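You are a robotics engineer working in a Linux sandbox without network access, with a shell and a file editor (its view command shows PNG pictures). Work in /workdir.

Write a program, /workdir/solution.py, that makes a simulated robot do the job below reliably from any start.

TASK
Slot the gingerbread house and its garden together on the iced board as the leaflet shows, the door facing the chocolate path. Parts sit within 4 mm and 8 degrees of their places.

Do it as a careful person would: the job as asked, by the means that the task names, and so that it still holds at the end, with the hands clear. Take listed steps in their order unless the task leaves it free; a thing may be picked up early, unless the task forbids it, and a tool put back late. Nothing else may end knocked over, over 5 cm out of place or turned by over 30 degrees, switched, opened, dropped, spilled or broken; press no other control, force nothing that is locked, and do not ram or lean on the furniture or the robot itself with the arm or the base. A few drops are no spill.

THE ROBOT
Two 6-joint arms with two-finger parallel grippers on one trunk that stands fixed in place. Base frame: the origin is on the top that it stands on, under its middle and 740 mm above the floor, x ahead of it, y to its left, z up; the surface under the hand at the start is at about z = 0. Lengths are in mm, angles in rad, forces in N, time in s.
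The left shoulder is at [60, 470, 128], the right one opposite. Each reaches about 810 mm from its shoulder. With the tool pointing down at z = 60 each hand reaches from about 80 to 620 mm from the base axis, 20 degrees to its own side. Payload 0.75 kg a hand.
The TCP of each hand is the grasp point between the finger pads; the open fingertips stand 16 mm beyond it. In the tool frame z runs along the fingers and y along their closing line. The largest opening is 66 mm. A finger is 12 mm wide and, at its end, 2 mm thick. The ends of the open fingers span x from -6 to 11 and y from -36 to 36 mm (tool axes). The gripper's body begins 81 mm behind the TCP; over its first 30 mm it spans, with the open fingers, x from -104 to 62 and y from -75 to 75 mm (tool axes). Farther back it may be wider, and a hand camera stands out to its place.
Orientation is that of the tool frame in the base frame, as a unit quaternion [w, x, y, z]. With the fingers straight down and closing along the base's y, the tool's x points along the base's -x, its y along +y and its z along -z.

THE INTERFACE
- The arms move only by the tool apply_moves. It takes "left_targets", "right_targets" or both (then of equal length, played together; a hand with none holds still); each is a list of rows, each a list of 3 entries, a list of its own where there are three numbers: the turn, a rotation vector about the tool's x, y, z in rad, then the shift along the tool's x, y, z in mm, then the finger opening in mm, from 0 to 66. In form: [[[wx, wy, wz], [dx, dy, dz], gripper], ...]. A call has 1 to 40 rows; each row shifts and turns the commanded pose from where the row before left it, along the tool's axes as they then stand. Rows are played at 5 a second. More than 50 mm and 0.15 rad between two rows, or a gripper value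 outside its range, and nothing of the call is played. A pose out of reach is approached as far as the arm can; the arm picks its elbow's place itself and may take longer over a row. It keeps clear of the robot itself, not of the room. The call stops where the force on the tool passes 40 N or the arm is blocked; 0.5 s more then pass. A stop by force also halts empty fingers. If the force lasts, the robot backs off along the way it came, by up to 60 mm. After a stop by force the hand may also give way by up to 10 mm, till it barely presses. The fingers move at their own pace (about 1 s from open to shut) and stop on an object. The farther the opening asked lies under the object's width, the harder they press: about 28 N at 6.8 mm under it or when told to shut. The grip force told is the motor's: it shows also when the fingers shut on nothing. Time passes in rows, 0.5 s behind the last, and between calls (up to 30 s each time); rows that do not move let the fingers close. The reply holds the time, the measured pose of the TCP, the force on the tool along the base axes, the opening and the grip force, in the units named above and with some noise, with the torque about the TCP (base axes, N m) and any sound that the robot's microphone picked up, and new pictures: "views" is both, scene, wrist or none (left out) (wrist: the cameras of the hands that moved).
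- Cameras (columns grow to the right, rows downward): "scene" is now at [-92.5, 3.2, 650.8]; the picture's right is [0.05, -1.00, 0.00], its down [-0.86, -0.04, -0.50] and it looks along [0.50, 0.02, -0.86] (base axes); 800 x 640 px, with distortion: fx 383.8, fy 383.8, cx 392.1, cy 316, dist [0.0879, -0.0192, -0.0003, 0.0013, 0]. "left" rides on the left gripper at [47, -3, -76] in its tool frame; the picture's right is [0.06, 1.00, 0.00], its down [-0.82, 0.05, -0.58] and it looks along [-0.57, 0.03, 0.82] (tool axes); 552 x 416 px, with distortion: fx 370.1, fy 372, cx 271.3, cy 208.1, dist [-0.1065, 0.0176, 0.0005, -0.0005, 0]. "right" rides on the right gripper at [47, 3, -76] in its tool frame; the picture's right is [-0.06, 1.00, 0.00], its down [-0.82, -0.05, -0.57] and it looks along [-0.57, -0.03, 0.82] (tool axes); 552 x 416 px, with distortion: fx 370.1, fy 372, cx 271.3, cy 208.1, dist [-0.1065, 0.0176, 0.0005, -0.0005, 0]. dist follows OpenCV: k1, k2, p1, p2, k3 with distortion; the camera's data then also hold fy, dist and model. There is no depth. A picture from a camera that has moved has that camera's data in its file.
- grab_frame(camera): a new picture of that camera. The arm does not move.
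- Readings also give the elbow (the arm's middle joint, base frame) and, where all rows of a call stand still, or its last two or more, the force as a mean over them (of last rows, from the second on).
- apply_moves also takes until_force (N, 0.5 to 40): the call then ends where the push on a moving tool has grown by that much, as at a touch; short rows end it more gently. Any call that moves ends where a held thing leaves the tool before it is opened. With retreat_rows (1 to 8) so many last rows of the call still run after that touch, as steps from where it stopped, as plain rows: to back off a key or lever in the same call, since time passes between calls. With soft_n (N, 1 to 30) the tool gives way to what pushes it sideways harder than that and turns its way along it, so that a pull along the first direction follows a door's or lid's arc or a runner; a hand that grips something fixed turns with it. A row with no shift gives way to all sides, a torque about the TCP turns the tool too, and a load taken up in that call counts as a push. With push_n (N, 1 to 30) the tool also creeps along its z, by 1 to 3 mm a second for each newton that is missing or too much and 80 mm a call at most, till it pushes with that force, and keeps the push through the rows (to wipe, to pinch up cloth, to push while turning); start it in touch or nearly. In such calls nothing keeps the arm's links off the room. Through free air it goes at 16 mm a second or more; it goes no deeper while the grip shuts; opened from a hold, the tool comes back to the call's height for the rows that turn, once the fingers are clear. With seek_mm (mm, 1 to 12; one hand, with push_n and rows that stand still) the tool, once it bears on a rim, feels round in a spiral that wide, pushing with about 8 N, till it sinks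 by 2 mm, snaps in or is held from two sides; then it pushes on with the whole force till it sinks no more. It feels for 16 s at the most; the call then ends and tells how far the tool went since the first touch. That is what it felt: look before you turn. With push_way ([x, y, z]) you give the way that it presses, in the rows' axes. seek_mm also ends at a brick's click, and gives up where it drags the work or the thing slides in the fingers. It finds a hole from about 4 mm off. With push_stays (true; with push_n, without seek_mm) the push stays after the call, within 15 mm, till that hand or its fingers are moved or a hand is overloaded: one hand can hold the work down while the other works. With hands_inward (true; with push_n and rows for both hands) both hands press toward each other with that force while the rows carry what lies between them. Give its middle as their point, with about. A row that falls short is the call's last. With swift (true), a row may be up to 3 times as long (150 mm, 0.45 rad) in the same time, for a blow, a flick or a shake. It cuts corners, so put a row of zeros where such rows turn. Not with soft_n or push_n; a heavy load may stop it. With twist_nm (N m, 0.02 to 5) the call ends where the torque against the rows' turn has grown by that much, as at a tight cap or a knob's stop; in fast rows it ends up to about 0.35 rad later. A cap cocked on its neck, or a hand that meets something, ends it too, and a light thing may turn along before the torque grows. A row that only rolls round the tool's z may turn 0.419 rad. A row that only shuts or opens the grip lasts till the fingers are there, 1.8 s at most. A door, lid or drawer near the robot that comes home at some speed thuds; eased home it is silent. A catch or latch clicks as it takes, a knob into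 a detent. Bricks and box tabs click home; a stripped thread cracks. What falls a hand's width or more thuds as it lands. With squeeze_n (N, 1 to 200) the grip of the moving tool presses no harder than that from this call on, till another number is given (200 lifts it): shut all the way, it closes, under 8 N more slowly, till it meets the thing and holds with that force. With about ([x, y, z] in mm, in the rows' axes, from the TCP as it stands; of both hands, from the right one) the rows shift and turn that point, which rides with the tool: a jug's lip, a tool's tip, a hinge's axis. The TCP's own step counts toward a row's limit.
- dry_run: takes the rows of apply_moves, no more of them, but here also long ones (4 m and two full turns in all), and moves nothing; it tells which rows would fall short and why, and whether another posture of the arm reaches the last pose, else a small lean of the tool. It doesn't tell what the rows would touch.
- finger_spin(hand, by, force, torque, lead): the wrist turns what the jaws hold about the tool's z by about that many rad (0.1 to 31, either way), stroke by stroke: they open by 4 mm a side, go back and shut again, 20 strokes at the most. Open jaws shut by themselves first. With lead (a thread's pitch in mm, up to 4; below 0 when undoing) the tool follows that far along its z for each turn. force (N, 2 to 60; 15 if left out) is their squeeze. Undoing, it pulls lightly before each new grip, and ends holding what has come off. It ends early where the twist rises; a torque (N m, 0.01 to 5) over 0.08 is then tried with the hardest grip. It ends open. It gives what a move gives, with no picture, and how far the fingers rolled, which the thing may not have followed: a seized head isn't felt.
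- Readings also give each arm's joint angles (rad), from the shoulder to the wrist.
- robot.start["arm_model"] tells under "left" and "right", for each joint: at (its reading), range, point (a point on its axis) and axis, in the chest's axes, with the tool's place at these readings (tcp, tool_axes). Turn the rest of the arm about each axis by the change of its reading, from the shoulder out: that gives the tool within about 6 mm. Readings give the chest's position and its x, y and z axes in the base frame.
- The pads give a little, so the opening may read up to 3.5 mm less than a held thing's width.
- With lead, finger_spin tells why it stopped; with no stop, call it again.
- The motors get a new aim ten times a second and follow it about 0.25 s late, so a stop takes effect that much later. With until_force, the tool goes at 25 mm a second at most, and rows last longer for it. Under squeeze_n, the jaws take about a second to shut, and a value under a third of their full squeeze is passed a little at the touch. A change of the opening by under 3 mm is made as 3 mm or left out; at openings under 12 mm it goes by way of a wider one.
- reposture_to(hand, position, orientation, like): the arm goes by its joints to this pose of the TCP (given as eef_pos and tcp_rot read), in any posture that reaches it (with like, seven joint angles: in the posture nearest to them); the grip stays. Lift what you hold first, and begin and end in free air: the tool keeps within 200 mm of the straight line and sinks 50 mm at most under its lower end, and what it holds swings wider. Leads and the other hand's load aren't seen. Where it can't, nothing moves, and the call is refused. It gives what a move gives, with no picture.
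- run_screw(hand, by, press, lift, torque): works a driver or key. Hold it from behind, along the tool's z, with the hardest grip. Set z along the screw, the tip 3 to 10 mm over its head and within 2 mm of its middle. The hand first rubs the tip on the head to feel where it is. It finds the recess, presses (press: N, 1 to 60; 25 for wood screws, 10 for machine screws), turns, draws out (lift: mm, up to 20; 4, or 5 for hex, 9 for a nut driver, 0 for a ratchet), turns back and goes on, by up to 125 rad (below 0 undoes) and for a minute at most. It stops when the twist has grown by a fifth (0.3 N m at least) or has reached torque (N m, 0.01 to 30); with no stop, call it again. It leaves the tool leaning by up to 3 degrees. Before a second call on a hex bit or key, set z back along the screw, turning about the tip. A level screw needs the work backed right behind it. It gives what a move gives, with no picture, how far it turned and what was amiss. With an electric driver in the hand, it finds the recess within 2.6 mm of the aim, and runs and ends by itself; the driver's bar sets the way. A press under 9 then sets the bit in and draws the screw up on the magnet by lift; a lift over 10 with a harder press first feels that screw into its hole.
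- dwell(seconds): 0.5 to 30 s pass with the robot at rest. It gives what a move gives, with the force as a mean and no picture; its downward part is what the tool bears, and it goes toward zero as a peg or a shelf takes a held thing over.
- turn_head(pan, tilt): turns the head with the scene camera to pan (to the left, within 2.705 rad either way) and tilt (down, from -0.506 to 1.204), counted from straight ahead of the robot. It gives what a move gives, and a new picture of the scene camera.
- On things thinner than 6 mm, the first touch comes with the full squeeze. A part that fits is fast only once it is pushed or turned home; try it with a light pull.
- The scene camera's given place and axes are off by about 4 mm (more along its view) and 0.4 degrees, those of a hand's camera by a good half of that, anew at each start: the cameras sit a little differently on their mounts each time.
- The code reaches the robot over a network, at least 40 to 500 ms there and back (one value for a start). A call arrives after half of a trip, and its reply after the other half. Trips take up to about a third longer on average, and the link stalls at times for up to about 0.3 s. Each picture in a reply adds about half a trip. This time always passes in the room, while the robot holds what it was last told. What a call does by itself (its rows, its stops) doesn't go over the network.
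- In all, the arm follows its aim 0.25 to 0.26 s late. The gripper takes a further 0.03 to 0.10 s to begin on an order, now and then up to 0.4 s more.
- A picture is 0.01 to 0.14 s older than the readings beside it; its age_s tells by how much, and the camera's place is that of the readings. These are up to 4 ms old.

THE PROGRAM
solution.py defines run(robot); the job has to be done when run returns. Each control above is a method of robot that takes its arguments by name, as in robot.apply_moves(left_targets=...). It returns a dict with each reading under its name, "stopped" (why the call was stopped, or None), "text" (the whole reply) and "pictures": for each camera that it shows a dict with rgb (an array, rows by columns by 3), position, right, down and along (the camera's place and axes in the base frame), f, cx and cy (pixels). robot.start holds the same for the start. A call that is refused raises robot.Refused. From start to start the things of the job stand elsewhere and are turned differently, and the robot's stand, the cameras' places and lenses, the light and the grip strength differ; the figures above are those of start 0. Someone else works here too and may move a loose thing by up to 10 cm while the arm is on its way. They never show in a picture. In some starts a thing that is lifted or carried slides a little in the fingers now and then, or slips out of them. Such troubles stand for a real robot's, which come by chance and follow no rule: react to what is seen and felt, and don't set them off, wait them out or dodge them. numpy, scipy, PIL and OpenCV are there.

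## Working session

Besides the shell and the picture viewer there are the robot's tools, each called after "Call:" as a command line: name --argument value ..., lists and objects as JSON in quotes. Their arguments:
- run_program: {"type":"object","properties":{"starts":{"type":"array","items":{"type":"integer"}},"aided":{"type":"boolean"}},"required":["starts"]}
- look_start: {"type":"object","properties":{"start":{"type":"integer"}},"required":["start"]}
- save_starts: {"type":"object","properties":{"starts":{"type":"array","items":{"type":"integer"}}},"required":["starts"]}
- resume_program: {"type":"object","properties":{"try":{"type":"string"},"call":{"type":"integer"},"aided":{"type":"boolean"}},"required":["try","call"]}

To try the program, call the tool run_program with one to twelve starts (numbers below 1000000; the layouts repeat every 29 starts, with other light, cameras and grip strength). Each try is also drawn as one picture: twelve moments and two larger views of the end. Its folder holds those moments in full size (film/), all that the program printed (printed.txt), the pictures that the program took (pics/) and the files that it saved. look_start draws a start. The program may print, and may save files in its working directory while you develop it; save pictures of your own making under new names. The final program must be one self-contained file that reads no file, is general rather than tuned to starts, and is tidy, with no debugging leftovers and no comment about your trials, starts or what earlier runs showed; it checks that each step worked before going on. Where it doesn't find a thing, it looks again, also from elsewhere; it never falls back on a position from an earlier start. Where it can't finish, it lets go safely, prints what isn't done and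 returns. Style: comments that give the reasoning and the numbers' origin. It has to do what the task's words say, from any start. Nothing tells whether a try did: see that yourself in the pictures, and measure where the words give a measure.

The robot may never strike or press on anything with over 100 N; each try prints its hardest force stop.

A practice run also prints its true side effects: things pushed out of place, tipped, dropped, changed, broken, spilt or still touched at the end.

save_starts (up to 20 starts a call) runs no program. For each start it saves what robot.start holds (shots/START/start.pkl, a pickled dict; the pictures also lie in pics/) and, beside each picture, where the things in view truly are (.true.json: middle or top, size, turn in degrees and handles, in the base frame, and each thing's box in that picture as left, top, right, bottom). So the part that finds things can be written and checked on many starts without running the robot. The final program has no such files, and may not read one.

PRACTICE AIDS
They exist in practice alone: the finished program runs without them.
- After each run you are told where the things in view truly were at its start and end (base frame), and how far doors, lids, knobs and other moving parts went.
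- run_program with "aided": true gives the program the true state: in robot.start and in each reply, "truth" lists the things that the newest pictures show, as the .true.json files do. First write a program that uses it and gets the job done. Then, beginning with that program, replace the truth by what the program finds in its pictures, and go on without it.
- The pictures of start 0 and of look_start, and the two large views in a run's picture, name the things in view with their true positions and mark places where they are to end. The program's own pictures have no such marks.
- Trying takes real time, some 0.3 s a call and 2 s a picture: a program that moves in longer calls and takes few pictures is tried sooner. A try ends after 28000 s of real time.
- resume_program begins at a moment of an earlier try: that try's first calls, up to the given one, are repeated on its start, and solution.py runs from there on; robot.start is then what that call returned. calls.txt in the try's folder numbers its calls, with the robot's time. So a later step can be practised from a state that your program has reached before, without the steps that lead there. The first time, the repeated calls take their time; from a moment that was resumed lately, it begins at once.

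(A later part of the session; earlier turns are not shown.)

View /workdir/tmp/m.png

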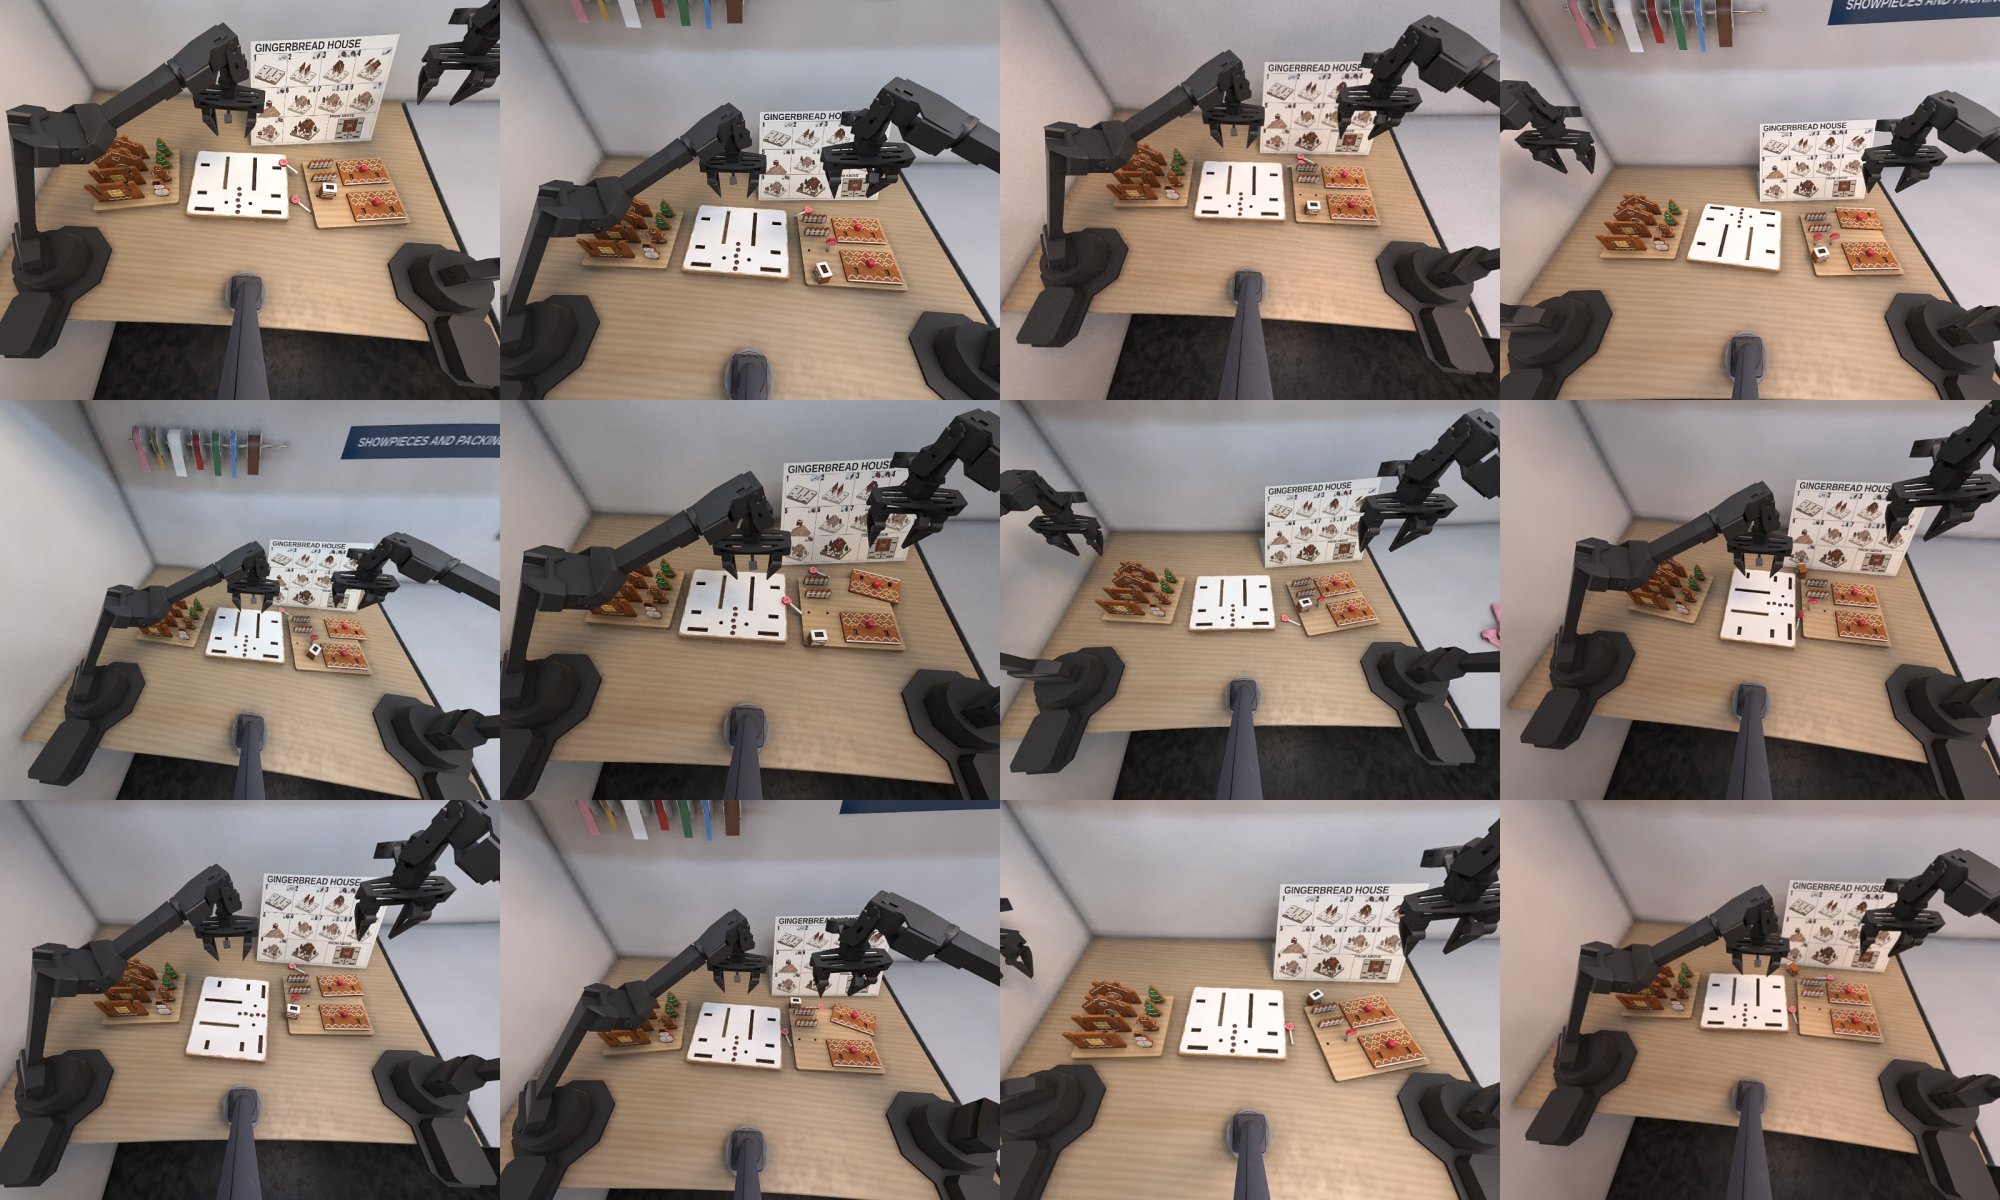

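```bash
cd /workdir; cat > tmp/a.py <<'E'
import json,pickle,numpy as np,cv2
for s in range(40):
    t=json.load(open(f'shots/{s}/pics/000_scene.true.json'))['things']
    o=[]
    for x in t:
        n=x['name'].replace('gingerbread ','').replace('biscuit ','')
        if n[:4] in('iced','loll','chim','roof','door','fenc'):
            o.append(f"{n[:4]}({x['centre'][0]:.0f},{x['centre'][1]:.0f},{x['centre'][2]:.0f};{x['yaw']:.0f},t{x['tilt']})")
    print(s,len(t),' '.join(sorted(o)))
E
python3 tmp/a.py
python3 - <<'E'
import pickle,cv2,numpy as np
d=pickle.load(open(f'/workdir/shots/0/start.pkl','rb'))
im=d['pictures']['scene']['rgb'][...,::-1]
cv2.imwrite('/workdir/tmp/m.png',cv2.resize(im[40:380,120:680],None,fx=3,fy=3,interpolation=cv2.INTER_CUBIC))
E
```

```text
0 16 chim(295,-227,41;-94,t0) door(348,396,67;-80,t0) fenc(349,-224,33;-83,t0) fenc(399,-218,33;-83,t0) iced(325,35,13;-90,t0) loll(267,-155,5;137,t90) loll(390,-118,31;138,t90) roof(265,-364,32;7,t0) roof(384,-349,32;7,t0)
1 16 chim(229,-188,41;16,t0) door(369,401,67;-91,t0) fenc(365,-197,33;-90,t0) fenc(415,-197,33;-90,t0) iced(343,42,13;-92,t0) loll(310,-222,45;-90,t0) loll(463,-172,5;32,t90) roof(265,-325,32;0,t0) roof(385,-325,32;0,t0)
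2 16 chim(245,-195,41;-90,t0) door(369,387,67;-87,t0) fenc(365,-197,33;-90,t0) fenc(415,-197,33;-90,t0) iced(325,37,13;-89,t0) loll(454,-167,5;19,t90) loll(484,-205,5;-32,t90) roof(265,-325,32;0,t0) roof(385,-325,32;0,t0)
3 16 chim(256,-228,41;-77,t0) door(387,393,67;-92,t0) fenc(361,-253,33;-87,t0) fenc(411,-250,33;-87,t0) iced(347,32,13;83,t0) loll(305,-227,45;-87,t0) loll(308,-280,45;-87,t0) roof(268,-385,32;3,t0) roof(415,-404,32;178,t0)
4 16 chim(259,-212,41;-37,t0) door(379,398,67;-93,t0) fenc(359,-188,33;-86,t0) fenc(409,-184,33;-86,t0) iced(329,42,13;-89,t0) loll(305,-216,45;-86,t0) loll(463,-125,5;146,t90) roof(267,-322,32;4,t0) roof(391,-359,32;3,t0)
5 16 chim(216,-176,41;95,t0) door(380,387,67;-92,t0) fenc(365,-197,33;-90,t0) fenc(415,-197,33;-90,t0) iced(334,46,13;-91,t0) loll(326,-120,27;-39,t81) loll(472,-221,5;-28,t90) roof(265,-325,32;0,t0) roof(412,-375,32;162,t0)
6 16 chim(286,-220,41;-75,t0) door(379,401,67;-95,t0) fenc(345,-240,33;-79,t0) fenc(394,-231,33;-79,t0) iced(325,35,13;-90,t0) loll(243,-173,5;-30,t90) loll(295,-275,45;-79,t0) roof(270,-384,32;11,t0) roof(388,-362,32;11,t0)
7 16 chim(483,-150,19;9,t90) door(363,357,67;-98,t0) fenc(365,-197,33;-90,t0) fenc(415,-197,33;-90,t0) iced(315,-4,13;-1,t0) loll(268,-135,11;-119,t78) loll(310,-169,45;-90,t0) roof(265,-325,32;0,t0) roof(385,-325,32;0,t0)
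8 16 chim(272,-159,41;-102,t0) door(373,377,67;-88,t0) fenc(365,-197,33;-90,t0) fenc(415,-197,33;-90,t0) iced(276,38,13;-5,t0) loll(310,-169,45;-90,t0) loll(489,-209,5;-38,t90) roof(265,-325,32;0,t0) roof(394,-343,32;2,t0)
9 16 chim(459,-171,23;-94,t0) door(373,401,67;-83,t0) fenc(365,-197,33;-90,t0) fenc(415,-197,33;-90,t0) iced(329,41,13;-94,t0) loll(324,-131,5;106,t90) loll(461,-252,5;3,t90) roof(265,-325,32;0,t0) roof(401,-369,32;-23,t0)
10 16 chim(386,-207,23;123,t0) door(310,412,67;-88,t0) fenc(291,-236,33;-77,t0) fenc(340,-225,33;-77,t0) iced(303,45,13;-92,t0) loll(244,-273,45;-77,t0) loll(269,-121,5;93,t90) roof(223,-383,32;13,t0) roof(340,-356,32;13,t0)
11 16 chim(489,-132,19;-138,t90) door(349,399,67;-86,t0) fenc(365,-197,33;-90,t0) fenc(415,-197,33;-90,t0) iced(320,45,13;-86,t0) loll(284,-133,5;106,t90) loll(467,-259,5;6,t90) roof(265,-325,32;0,t0) roof(385,-325,32;0,t0)
12 16 chim(243,-193,41;-90,t0) door(348,389,67;-86,t0) fenc(363,-194,33;-90,t0) fenc(413,-194,33;-90,t0) iced(356,29,13;-90,t0) loll(308,-166,45;-90,t0) loll(491,-146,5;-20,t90) roof(264,-323,32;0,t0) roof(422,-320,32;176,t0)
13 16 chim(265,-154,41;-23,t0) door(362,409,67;-91,t0) fenc(365,-197,33;-90,t0) fenc(415,-197,33;-90,t0) iced(319,38,13;-87,t0) loll(310,-169,45;-90,t0) loll(310,-222,45;-90,t0) roof(265,-325,32;0,t0) roof(385,-325,32;0,t0)
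14 16 chim(239,-237,41;11,t0) door(384,355,67;-99,t0) fenc(333,-230,33;-73,t0) fenc(381,-216,33;-73,t0) iced(272,21,13;177,t0) loll(273,-219,45;-73,t0) loll(288,-270,45;-73,t0) roof(274,-381,32;17,t0) roof(389,-347,32;17,t0)
15 16 chim(247,-113,19;138,t90) door(355,390,67;-93,t0) fenc(365,-197,33;-90,t0) fenc(415,-197,33;-90,t0) iced(315,57,13;178,t0) loll(411,-124,5;84,t90) loll(474,-191,9;130,t80) roof(265,-325,32;0,t0) roof(403,-330,32;-33,t0)
16 16 chim(195,-195,41;-90,t0) door(311,401,67;-89,t0) fenc(315,-197,33;-90,t0) fenc(365,-197,33;-90,t0) iced(275,35,13;-90,t0) loll(223,-116,31;-43,t90) loll(444,-346,5;-58,t90) roof(215,-325,32;0,t0) roof(335,-325,32;0,t0)
17 16 chim(296,-223,41;32,t0) door(351,393,67;-89,t0) fenc(346,-244,33;-79,t0) fenc(395,-234,33;-79,t0) iced(339,47,13;-92,t0) loll(255,-120,20;-178,t61) loll(297,-279,45;-79,t0) roof(273,-389,32;11,t0) roof(391,-365,32;11,t0)
18 16 chim(245,-195,41;-90,t0) door(358,396,67;-93,t0) fenc(365,-197,33;-90,t0) fenc(415,-197,33;-90,t0) iced(260,46,13;-15,t0) loll(310,-169,45;-90,t0) loll(461,-246,5;164,t90) roof(265,-325,32;0,t0) roof(385,-325,32;0,t0)
19 16 chim(255,-214,41;51,t0) door(367,373,67;-93,t0) fenc(365,-197,33;-90,t0) fenc(415,-197,33;-90,t0) iced(289,28,13;176,t0) loll(310,-222,45;-90,t0) loll(463,-260,5;-18,t90) roof(265,-325,32;0,t0) roof(385,-325,32;0,t0)
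20 16 chim(252,-199,41;-119,t0) door(298,403,67;-86,t0) fenc(315,-197,33;-90,t0) fenc(365,-197,33;-90,t0) iced(275,35,13;-90,t0) loll(348,-112,31;152,t90) loll(407,-155,5;38,t90) roof(215,-325,32;0,t0) roof(335,-325,32;0,t0)
21 16 chim(245,-195,41;-90,t0) door(370,402,67;-84,t0) fenc(365,-197,33;-90,t0) fenc(415,-197,33;-90,t0) iced(314,43,13;-89,t0) loll(310,-169,45;-90,t0) loll(310,-222,45;-90,t0) roof(265,-325,32;0,t0) roof(385,-325,32;0,t0)
22 16 chim(216,-185,41;-89,t0) door(305,387,67;-88,t0) fenc(315,-197,33;-90,t0) fenc(365,-197,33;-90,t0) iced(310,42,13;-90,t0) loll(424,-178,10;-134,t79) loll(433,-230,9;133,t82) roof(215,-325,32;0,t0) roof(354,-337,32;98,t0)
23 16 chim(236,-169,41;136,t0) door(373,390,67;-99,t0) fenc(363,-193,33;-88,t0) fenc(413,-192,33;-88,t0) iced(328,25,13;-90,t0) loll(307,-167,45;-88,t0) loll(308,-220,45;-88,t0) roof(267,-324,32;2,t0) roof(387,-321,32;2,t0)
24 16 chim(258,-248,41;-121,t0) door(365,391,67;-94,t0) fenc(349,-217,33;-83,t0) fenc(398,-211,33;-83,t0) iced(330,44,13;-93,t0) loll(277,-165,10;16,t79) loll(297,-248,45;-83,t0) roof(264,-356,32;7,t0) roof(401,-362,32;168,t0)
25 16 chim(216,-208,41;-146,t0) door(308,385,67;-90,t0) fenc(315,-197,33;-90,t0) fenc(365,-197,33;-90,t0) iced(218,34,13;96,t0) loll(260,-222,45;-90,t0) loll(434,-167,5;-51,t90) roof(215,-325,32;0,t0) roof(335,-325,32;0,t0)
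26 16 chim(245,-195,41;-90,t0) door(357,403,67;-78,t0) fenc(365,-197,33;-90,t0) fenc(415,-197,33;-90,t0) iced(333,41,13;-89,t0) loll(310,-222,45;-90,t0) loll(472,-170,5;-38,t90) roof(265,-325,32;0,t0) roof(407,-304,32;99,t0)
27 16 chim(238,-166,41;-177,t0) door(375,404,67;-89,t0) fenc(365,-197,33;-90,t0) fenc(415,-197,33;-90,t0) iced(291,39,13;-14,t0) loll(310,-222,45;-90,t0) loll(324,-132,5;-107,t90) roof(265,-325,32;0,t0) roof(385,-325,32;0,t0)
28 16 chim(218,-224,41;18,t0) door(384,404,67;-93,t0) fenc(358,-241,33;-88,t0) fenc(408,-239,33;-88,t0) iced(323,21,13;-177,t0) loll(464,-182,5;23,t90) loll(471,-240,7;143,t84) roof(264,-373,32;2,t0) roof(384,-368,32;2,t0)
29 16 chim(295,-227,41;-94,t0) door(348,396,67;-80,t0) fenc(349,-224,33;-83,t0) fenc(399,-218,33;-83,t0) iced(325,35,13;-90,t0) loll(267,-155,5;137,t90) loll(390,-118,31;138,t90) roof(265,-363,32;7,t0) roof(319,-309,9;-83,t0) roof(384,-349,32;7,t0)
30 16 chim(229,-188,41;16,t0) door(369,401,67;-91,t0) fenc(365,-197,33;-90,t0) fenc(415,-197,33;-90,t0) iced(343,42,13;-92,t0) loll(310,-222,45;-90,t0) loll(463,-172,5;32,t90) roof(265,-325,32;0,t0) roof(385,-325,32;0,t0)
31 16 chim(245,-195,41;-90,t0) fenc(365,-197,33;-90,t0) fenc(415,-197,33;-90,t0) iced(325,37,13;-89,t0) loll(454,-167,5;19,t90) loll(484,-205,5;-32,t90) roof(265,-325,32;0,t0) roof(325,-277,9;-90,t0) roof(385,-325,32;0,t0)
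32 16 chim(256,-228,41;-77,t0) door(387,393,67;-92,t0) fenc(361,-253,33;-87,t0) fenc(411,-250,33;-87,t0) iced(347,32,13;83,t0) loll(305,-227,45;-87,t0) loll(308,-280,45;-87,t0) roof(268,-385,32;3,t0) roof(415,-404,32;178,t0)
33 16 chim(259,-212,41;-37,t0) door(379,398,67;-93,t0) fenc(359,-188,33;-86,t0) fenc(409,-184,33;-86,t0) iced(329,42,13;-89,t0) loll(305,-216,45;-86,t0) loll(463,-125,5;146,t90) roof(267,-322,32;4,t0) roof(391,-359,32;3,t0)
34 16 chim(216,-176,41;95,t0) door(380,387,67;-92,t0) fenc(365,-197,33;-90,t0) fenc(415,-197,33;-90,t0) iced(334,46,13;-91,t0) loll(326,-120,27;-39,t81) loll(472,-221,5;-28,t90) roof(265,-325,32;0,t0) roof(412,-375,32;162,t0)
35 16 chim(286,-220,41;-75,t0) door(378,401,67;-95,t0) fenc(345,-240,33;-79,t0) fenc(394,-231,33;-79,t0) iced(325,35,13;-90,t0) loll(243,-173,5;-30,t90) loll(295,-275,45;-79,t0) roof(270,-384,32;11,t0) roof(388,-362,32;11,t0)
36 16 chim(483,-150,19;9,t90) door(363,357,67;-98,t0) fenc(365,-197,33;-90,t0) fenc(415,-197,33;-90,t0) iced(315,-4,13;-1,t0) loll(268,-135,11;-119,t78) loll(310,-169,45;-90,t0) roof(265,-325,32;0,t0) roof(385,-325,32;0,t0)
37 16 chim(272,-159,41;-102,t0) door(373,377,67;-88,t0) fenc(365,-197,33;-90,t0) fenc(415,-197,33;-90,t0) iced(276,38,13;-5,t0) loll(310,-169,45;-90,t0) loll(489,-209,5;-38,t90) roof(265,-325,32;0,t0) roof(394,-343,32;2,t0)
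38 16 chim(459,-171,23;-94,t0) fenc(365,-197,33;-90,t0) fenc(415,-197,33;-90,t0) iced(329,41,13;-94,t0) loll(324,-131,5;106,t90) loll(461,-252,5;3,t90) roof(265,-325,32;0,t0) roof(325,-277,9;-90,t0) roof(401,-369,32;-23,t0)
39 16 chim(386,-207,23;123,t0) door(310,412,67;-88,t0) fenc(291,-236,33;-77,t0) fenc(340,-225,33;-77,t0) iced(303,45,13;-92,t0) loll(244,-273,45;-77,t0) loll(269,-121,5;93,t90) roof(223,-383,32;13,t0) roof(340,-356,32;13,t0)
```

View /workdir/tmp/m.png

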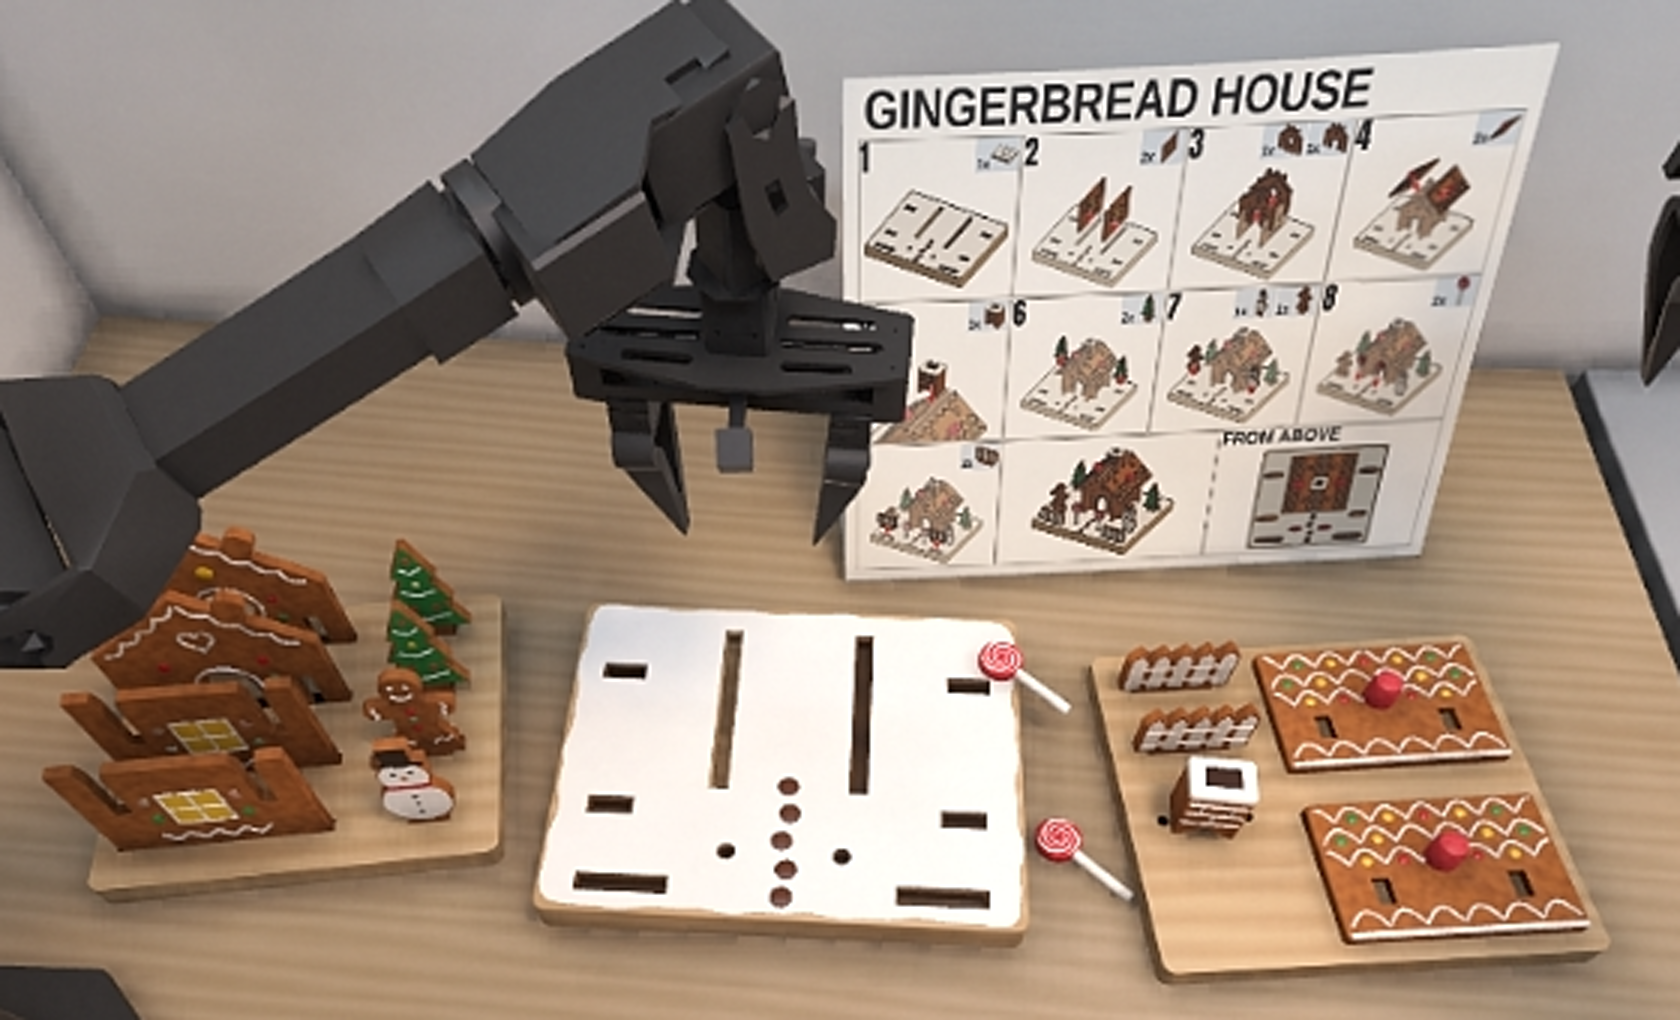

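```bash
cd /workdir; cat > solution.py <<'E'
import numpy as np, os, sys, pickle, time
from scipy.spatial.transform import Rotation as Rot
def q2R(q): return Rot.from_quat([q[1],q[2],q[3],q[0]]).as_matrix()
DOWN=np.diag([-1.,1,-1])
def Rz(d): return Rot.from_euler('z',d,degrees=True).as_matrix()
def Ry(d): return Rot.from_euler('y',d,degrees=True).as_matrix()
LOG=[]
class Arm:
    def __init__(s,robot,side):
        s.r=robot;s.side=side
        s.p=np.array(robot.start[side+'_eef_pos']);s.R=q2R(robot.start[side+'_tcp_rot']);s.g=66
    def go(s,p,R,g=None,views='none',step=30,still=1,**k):
        if g is not None:s.g=g
        p=np.array(p,float)
        w=Rot.from_matrix(s.R.T@R).as_rotvec()
        n=int(max(1,np.ceil(np.linalg.norm(p-s.p)/step),np.ceil(np.linalg.norm(w)/0.12)))
        rows=[];d=(p-s.p)/n;Rc=s.R
        for i in range(n):
            rows.append([(w/n).tolist(),(Rc.T@d).tolist(),s.g]);Rc=Rc@Rot.from_rotvec(w/n).as_matrix()
        rows+=[[[0,0,0],[0,0,0],s.g]]*still
        o=s.r.apply_moves(**{s.side+'_targets':rows},views=views,**k)
        s.p=p;s.R=R
        pm=np.array(o[s.side+'_eef_pos']);Rm=q2R(o[s.side+'_tcp_rot'])
        print(s.side,'t',o['t'],'cmd',p.round(1),'err',(pm-p).round(1),np.degrees(Rot.from_matrix(Rm@R.T).as_rotvec()).round(1),o['stopped'],o[s.side+'_ft_force'])
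        LOG.append(dict(side=s.side,p=p,R=R,o=o))
        return o
def run(robot):
    print(os.getcwd(),os.listdir('.'),os.path.exists('/workdir/tmp'),os.cpu_count(),[m for m in dir(robot) if m[0]!='_'])
    L=Arm(robot,'left');R=Arm(robot,'right')
    o=L.go([300,400,280],DOWN)
    print(o['text'])
    R.go([330,-230,330],DOWN)
    for z in (300,230,170):
        for y in (-130,-220,-310):
            R.go([400,y,z],Ry(-35)@DOWN,views='wrist')
    R.go([330,-230,300],DOWN)
    R.go([330,-330,300],DOWN)
    o=robot.turn_head(pan=0,tilt=1.0)
    LOG.append(dict(o=o))
    print(o['text'])
    o=robot.grab_frame(camera='left')
    print(o['text'], o.keys())
    pickle.dump(LOG,open('log.pkl','wb'))
E
```

```text
(no output)
```

Call:
run_program --starts '[21]' --aided true

```text
start 21: the program ran to its end; ended at 26 s after 15 calls; force stops 0; side effects: none; picture: runs/004_start21/film.png
truly, at the start (base frame, mm): iced house board middle [314.0, 43.0, 13.0], turned -89.0 degrees; gingerbread side wall middle [320.0, 396.0, 54.0], turned -84.0 degrees; door gable middle [370.0, 402.0, 67.0], turned -84.0 degrees; gingerbread roof panel middle [265.0, -325.0, 32.0], turned 0.0 degrees; biscuit tree middle [433.0, 288.0, 56.0], turned -84.0 degrees; biscuit fence middle [415.0, -197.0, 33.0], turned -90.0 degrees; lollipop middle [310.0, -169.0, 45.0], turned -90.0 degrees; gingerbread side wall middle [270.0, 391.0, 54.0], turned -84.0 degrees; window gable middle [419.0, 408.0, 67.0], turned -84.0 degrees; gingerbread roof panel middle [385.0, -325.0, 32.0], turned 0.0 degrees; biscuit tree middle [383.0, 283.0, 56.0], turned -84.0 degrees; biscuit fence middle [365.0, -197.0, 33.0], turned -90.0 degrees; lollipop middle [310.0, -222.0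, 45.0], turned -90.0 degrees; gingerbread chimney middle [245.0, -195.0, 41.0], turned -90.0 degrees; gingerbread man middle [333.0, 277.0, 54.0], turned -84.0 degrees; biscuit snowman middle [284.0, 272.0, 54.0], turned -84.0 degrees
truly, at the end (base frame, mm): iced house board middle [314.0, 43.0, 13.0], turned -89.0 degrees; gingerbread side wall middle [320.0, 396.0, 54.0], turned -84.0 degrees; door gable middle [370.0, 402.0, 67.0], turned -84.0 degrees; gingerbread roof panel middle [265.0, -325.0, 32.0], turned 0.0 degrees; biscuit tree middle [433.0, 288.0, 56.0], turned -84.0 degrees; biscuit fence middle [415.0, -197.0, 33.0], turned -90.0 degrees; lollipop middle [310.0, -169.0, 45.0], turned -90.0 degrees; gingerbread side wall middle [270.0, 391.0, 54.0], turned -84.0 degrees; window gable middle [419.0, 408.0, 67.0], turned -84.0 degrees; gingerbread roof panel middle [385.0, -325.0, 32.0], turned 0.0 degrees; biscuit tree middle [383.0, 283.0, 56.0], turned -84.0 degrees; biscuit fence middle [365.0, -197.0, 33.0], turned -90.0 degrees; lollipop middle [310.0, -222.0, 45.0], turned -90.0 degrees; gingerbread chimney middle [245.0, -195.0, 41.0], turned -90.0 degrees; gingerbread man middle [333.0, 277.0, 54.0], turned -84.0 degrees; biscuit snowman middle [284.0, 272.0, 54.0], turned -84.0 degrees
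752, 0.017, 1.73, 0.264]
left_elbow: [19.0, 481.0, 430.9]
right_eef_pos: [325.7, -262.5, 283.4]
right_tcp_rot: [-0.003, -0.001, 1.0, -0.002]
right_ft_force: [0.4, 1.6, 0.6]
right_moment: [0.02, 0.09, 0.03]
right_finger_gap: 66.0
right_finger_force: 0.0
right_joint angles: [0.663, -0.054, 0.0, 1.449, 0.002, 1.756, 0.661]
right_elbow: [94.0, -443.1, 431.0]
left joints allow a turn about the tool's z of: [3.316, -2.793]
chest position: [-0.0, 0.0, 128.0]
chest axes: [[1.0, 0.0, 0.0], [0.0, 1.0, 0.0], [0.0, 0.0, 1.0]]
head pan, tilt: [0.129, 0.857]
right t 4.7 cmd [ 330. -230.  330.] err [-1.5 -2.8  1.9] [ 0.2  0.  -0.1] None [-8.0, -8.0, -9.8]
right t 6.7 cmd [ 400. -130.  300.] err [-2.1 -0.8  6.4] [ 0.6 -0.  -0. ] None [0.2, 1.3, 5.7]
right t 8.2 cmd [ 400. -220.  300.] err [ 1.4  4.5 -8.1] [-0.8  1.  -0. ] None [7.2, 9.0, 5.1]
right t 9.7 cmd [ 400. -310.  300.] err [ 2.   3.2 -5.1] [-0.4  1.   0.1] None [7.1, 7.2, 5.7]
right t 12.0 cmd [ 400. -130.  230.] err [-1.9 -2.2  0.6] [0.1 0.2 0.1] None [-5.7, -9.8, -4.9]
right t 13.5 cmd [ 400. -220.  230.] err [ 0.6  1.7 -7.7] [-0.9  0.9 -0.1] None [7.1, 9.9, 2.6]
right t 15.0 cmd [ 400. -310.  230.] err [ 1.2  2.2 -5.9] [-0.4  1.   0. ] None [7.1, 5.7, 2.8]
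right t 17.3 cmd [ 400. -130.  170.] err [-1.3 -1.8  1.8] [0.1 0.2 0.1] None [-4.5, -9.7, -3.7]
right t 18.8 cmd [ 400. -220.  170.] err [ 0.8  2.1 -7.6] [-0.9  0.9  0.1] None [7.6, 8.8, -0.5]
right t 20.3 cmd [ 400. -310.  170.] err [ 0.3  1.6 -5.2] [-0.4  1.   0. ] None [8.0, 6.2, 1.7]
right t 22.4 cmd [ 330. -230.  300.] err [-0.9 -3.4  1.7] [ 0.3 -0.5 -0.2] None [-7.3, -7.5, -8.3]
right t 24.0 cmd [ 330. -330.  300.] err [ 3.   1.8 -4. ] [-0.1  0.8 -0.2] None [8.3, 6.1, 6.4]
t: 25.2
left_eef_pos: [301.2, 402.6, 277.6]
left_tcp_rot: [-0.005, -0.001, 1.0, -0.008]
left_ft_force: [3.5, -1.3, 1.0]
left_moment: [0.02, -0.06, -0.01]
left_finger_gap: 66.0
left_finger_force: 0.1
left_joint angles: [0.258, -0.344, 0.0, 1.758, 0.019, 1.733, 0.264]
left_elbow: [17.1, 480.9, 431.1]
right_eef_pos: [333.0, -328.5, 296.0]
right_tcp_rot: [-0.007, 0.003, 1.0, -0.001]
right_ft_force: [8.4, 4.8, 4.8]
right_moment: [-0.15, 0.09, -0.02]
right_finger_gap: 66.0
right_finger_force: 0.0
right_joint angles: [0.475, -0.141, 0.0, 1.503, 0.005, 1.794, 0.48]
right_elbow: [74.9, -462.0, 432.9]
chest position: [-0.0, 0.0, 128.0]
chest axes: [[1.0, 0.0, 0.0], [0.0, 1.0, 0.0], [0.0, 0.0, 1.0]]
head pan, tilt: [0.002, 1.0]
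taken dict_keys(['stopped', 'text', 'taken', 'truth', 'pictures'])
```

```bash
cd /workdir; ls -la runs/004_start21 runs/004_start21/*/ | head -80; head -20 runs/004_start21/printed.txt; cat runs/004_start21/calls.txt | cut -c1-200
```

```text
runs/004_start21:
total 8756
drwxr-xr-x 4 agent agent    4096 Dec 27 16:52 .
drwxr-xr-x 4 agent agent    4096 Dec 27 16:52 ..
-rw-r--r-- 1 agent agent     313 Jan  1  1970 calls.txt
drwxr-xr-x 2 agent agent    4096 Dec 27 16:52 film
-rw-r--r-- 1 agent agent 1132612 Jan  1  1970 film.png
-rw-r--r-- 1 agent agent 7802038 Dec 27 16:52 log.pkl
drwxr-xr-x 2 agent agent    4096 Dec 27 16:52 pics
-rw-r--r-- 1 agent agent    2930 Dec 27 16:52 printed.txt
-rw-r--r-- 1 agent agent    1988 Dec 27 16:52 solution.py

runs/004_start21/film/:
total 2712
drwxr-xr-x 2 agent agent   4096 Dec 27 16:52 .
drwxr-xr-x 4 agent agent   4096 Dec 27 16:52 ..
-rw-r--r-- 1 agent agent 229445 Jan  1  1970 00_0s.png
-rw-r--r-- 1 agent agent 230813 Jan  1  1970 01_7s.png
-rw-r--r-- 1 agent agent 230813 Jan  1  1970 02_7s.png
-rw-r--r-- 1 agent agent 228909 Jan  1  1970 03_12s.png
-rw-r--r-- 1 agent agent 228909 Jan  1  1970 04_12s.png
-rw-r--r-- 1 agent agent 229277 Jan  1  1970 05_17s.png
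-rw-r--r-- 1 agent agent 229277 Jan  1  1970 06_17s.png
-rw-r--r-- 1 agent agent 234443 Jan  1  1970 07_22s.png
-rw-r--r-- 1 agent agent 234443 Jan  1  1970 08_22s.png
-rw-r--r-- 1 agent agent 224999 Jan  1  1970 09_25s.png
-rw-r--r-- 1 agent agent 224999 Jan  1  1970 10_25s.png
-rw-r--r-- 1 agent agent 224670 Jan  1  1970 11_26s.png

runs/004_start21/pics/:
total 5192
drwxr-xr-x 2 agent agent   4096 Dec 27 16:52 .
drwxr-xr-x 4 agent agent   4096 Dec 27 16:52 ..
-rw-r--r-- 1 agent agent    269 Jan  1  1970 000_left.json
-rw-r--r-- 1 agent agent 246956 Jan  1  1970 000_left.png
-rw-r--r-- 1 agent agent    276 Jan  1  1970 000_right.json
-rw-r--r-- 1 agent agent 315881 Jan  1  1970 000_right.png
-rw-r--r-- 1 agent agent    272 Jan  1  1970 000_scene.json
-rw-r--r-- 1 agent agent 809751 Jan  1  1970 000_scene.png
-rw-r--r-- 1 agent agent    276 Jan  1  1970 003_right.json
-rw-r--r-- 1 agent agent 299411 Jan  1  1970 003_right.png
-rw-r--r-- 1 agent agent    274 Jan  1  1970 005_right.json
-rw-r--r-- 1 agent agent 304655 Jan  1  1970 005_right.png
-rw-r--r-- 1 agent agent    276 Jan  1  1970 006_right.json
-rw-r--r-- 1 agent agent 301980 Jan  1  1970 006_right.png
-rw-r--r-- 1 agent agent    274 Jan  1  1970 007_right.json
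-rw-r--r-- 1 agent agent 311511 Jan  1  1970 007_right.png
-rw-r--r-- 1 agent agent    276 Jan  1  1970 009_right.json
-rw-r--r-- 1 agent agent 313693 Jan  1  1970 009_right.png
-rw-r--r-- 1 agent agent    274 Jan  1  1970 010_right.json
-rw-r--r-- 1 agent agent 312037 Jan  1  1970 010_right.png
-rw-r--r-- 1 agent agent    275 Jan  1  1970 011_right.json
-rw-r--r-- 1 agent agent 309759 Jan  1  1970 011_right.png
-rw-r--r-- 1 agent agent    275 Jan  1  1970 013_right.json
-rw-r--r-- 1 agent agent 319806 Jan  1  1970 013_right.png
-rw-r--r-- 1 agent agent    274 Jan  1  1970 014_right.json
-rw-r--r-- 1 agent agent 311196 Jan  1  1970 014_right.png
-rw-r--r-- 1 agent agent    268 Jan  1  1970 018_scene.json
-rw-r--r-- 1 agent agent 805330 Jan  1  1970 018_scene.png
-rw-r--r-- 1 agent agent    274 Jan  1  1970 019_left.json
-rw-r--r-- 1 agent agent 254110 Jan  1  1970 019_left.png
/workdir/runs/004_start21 ['.link', 'solution.py', 'printed.txt', 'pics'] True 2 ['Refused', 'start']
left t 3.4 cmd [300. 400. 280.] err [ 3.8  1.3 -2.6] [-0.9  0.3  0. ] None [8.0, -2.9, 3.2]
t: 3.4
left_eef_pos: [303.8, 401.3, 277.4]
left_tcp_rot: [-0.003, 0.0, 1.0, -0.008]
left_ft_force: [8.0, -2.9, 3.2]
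left_moment: [-0.02, -0.3, 0.08]
left_finger_gap: 66.0
left_finger_force: 0.1
left_joint angles: [0.262, -0.335, 0.0, 1.752, 0.017, 1.73, 0.264]
left_elbow: [19.0, 481.0, 430.9]
right_eef_pos: [325.7, -262.5, 283.4]
right_tcp_rot: [-0.003, -0.001, 1.0, -0.002]
right_ft_force: [0.4, 1.6, 0.6]
right_moment: [0.02, 0.09, 0.03]
right_finger_gap: 66.0
right_finger_force: 0.0
right_joint angles: [0.663, -0.054, 0.0, 1.449, 0.002, 1.756, 0.661]
right_elbow: [94.0, -443.1, 431.0]
left joints allow a turn about the tool's z of: [3.316, -2.793]
1 3.4 s apply_moves
2 4.7 s apply_moves
3 6.7 s apply_moves
4 8.2 s apply_moves
5 9.7 s apply_moves
6 12.0 s apply_moves
7 13.5 s apply_moves
8 15.0 s apply_moves
9 17.3 s apply_moves
10 18.8 s apply_moves
11 20.3 s apply_moves
12 22.4 s apply_moves
13 24.0 s apply_moves
14 25.2 s turn_head
15 25.4 s grab_frame
```

View /workdir/runs/004_start21/film.png

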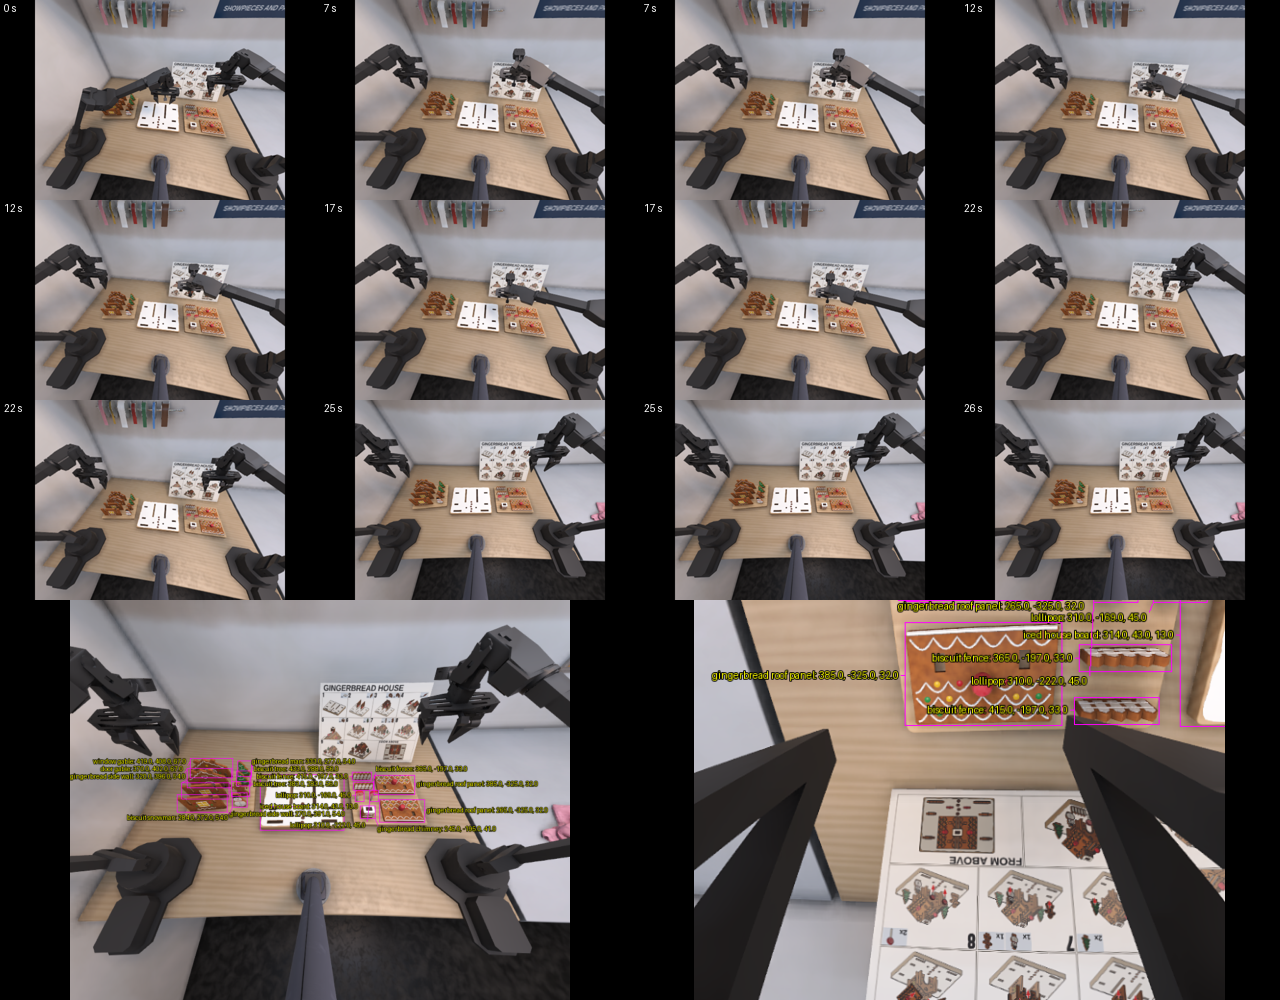

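```bash
cd /workdir; python3 - <<'E'
import cv2,numpy as np
ims=[cv2.imread(f'runs/004_start21/pics/{n:03d}_right.png')[::-1,::-1] for n in (3,5,6,7,9,10,11,13,14)]
cv2.imwrite('tmp/m.png',np.vstack([np.hstack(ims[i*3:i*3+3]) for i in range(3)]))
E
```

```text
(no output)
```

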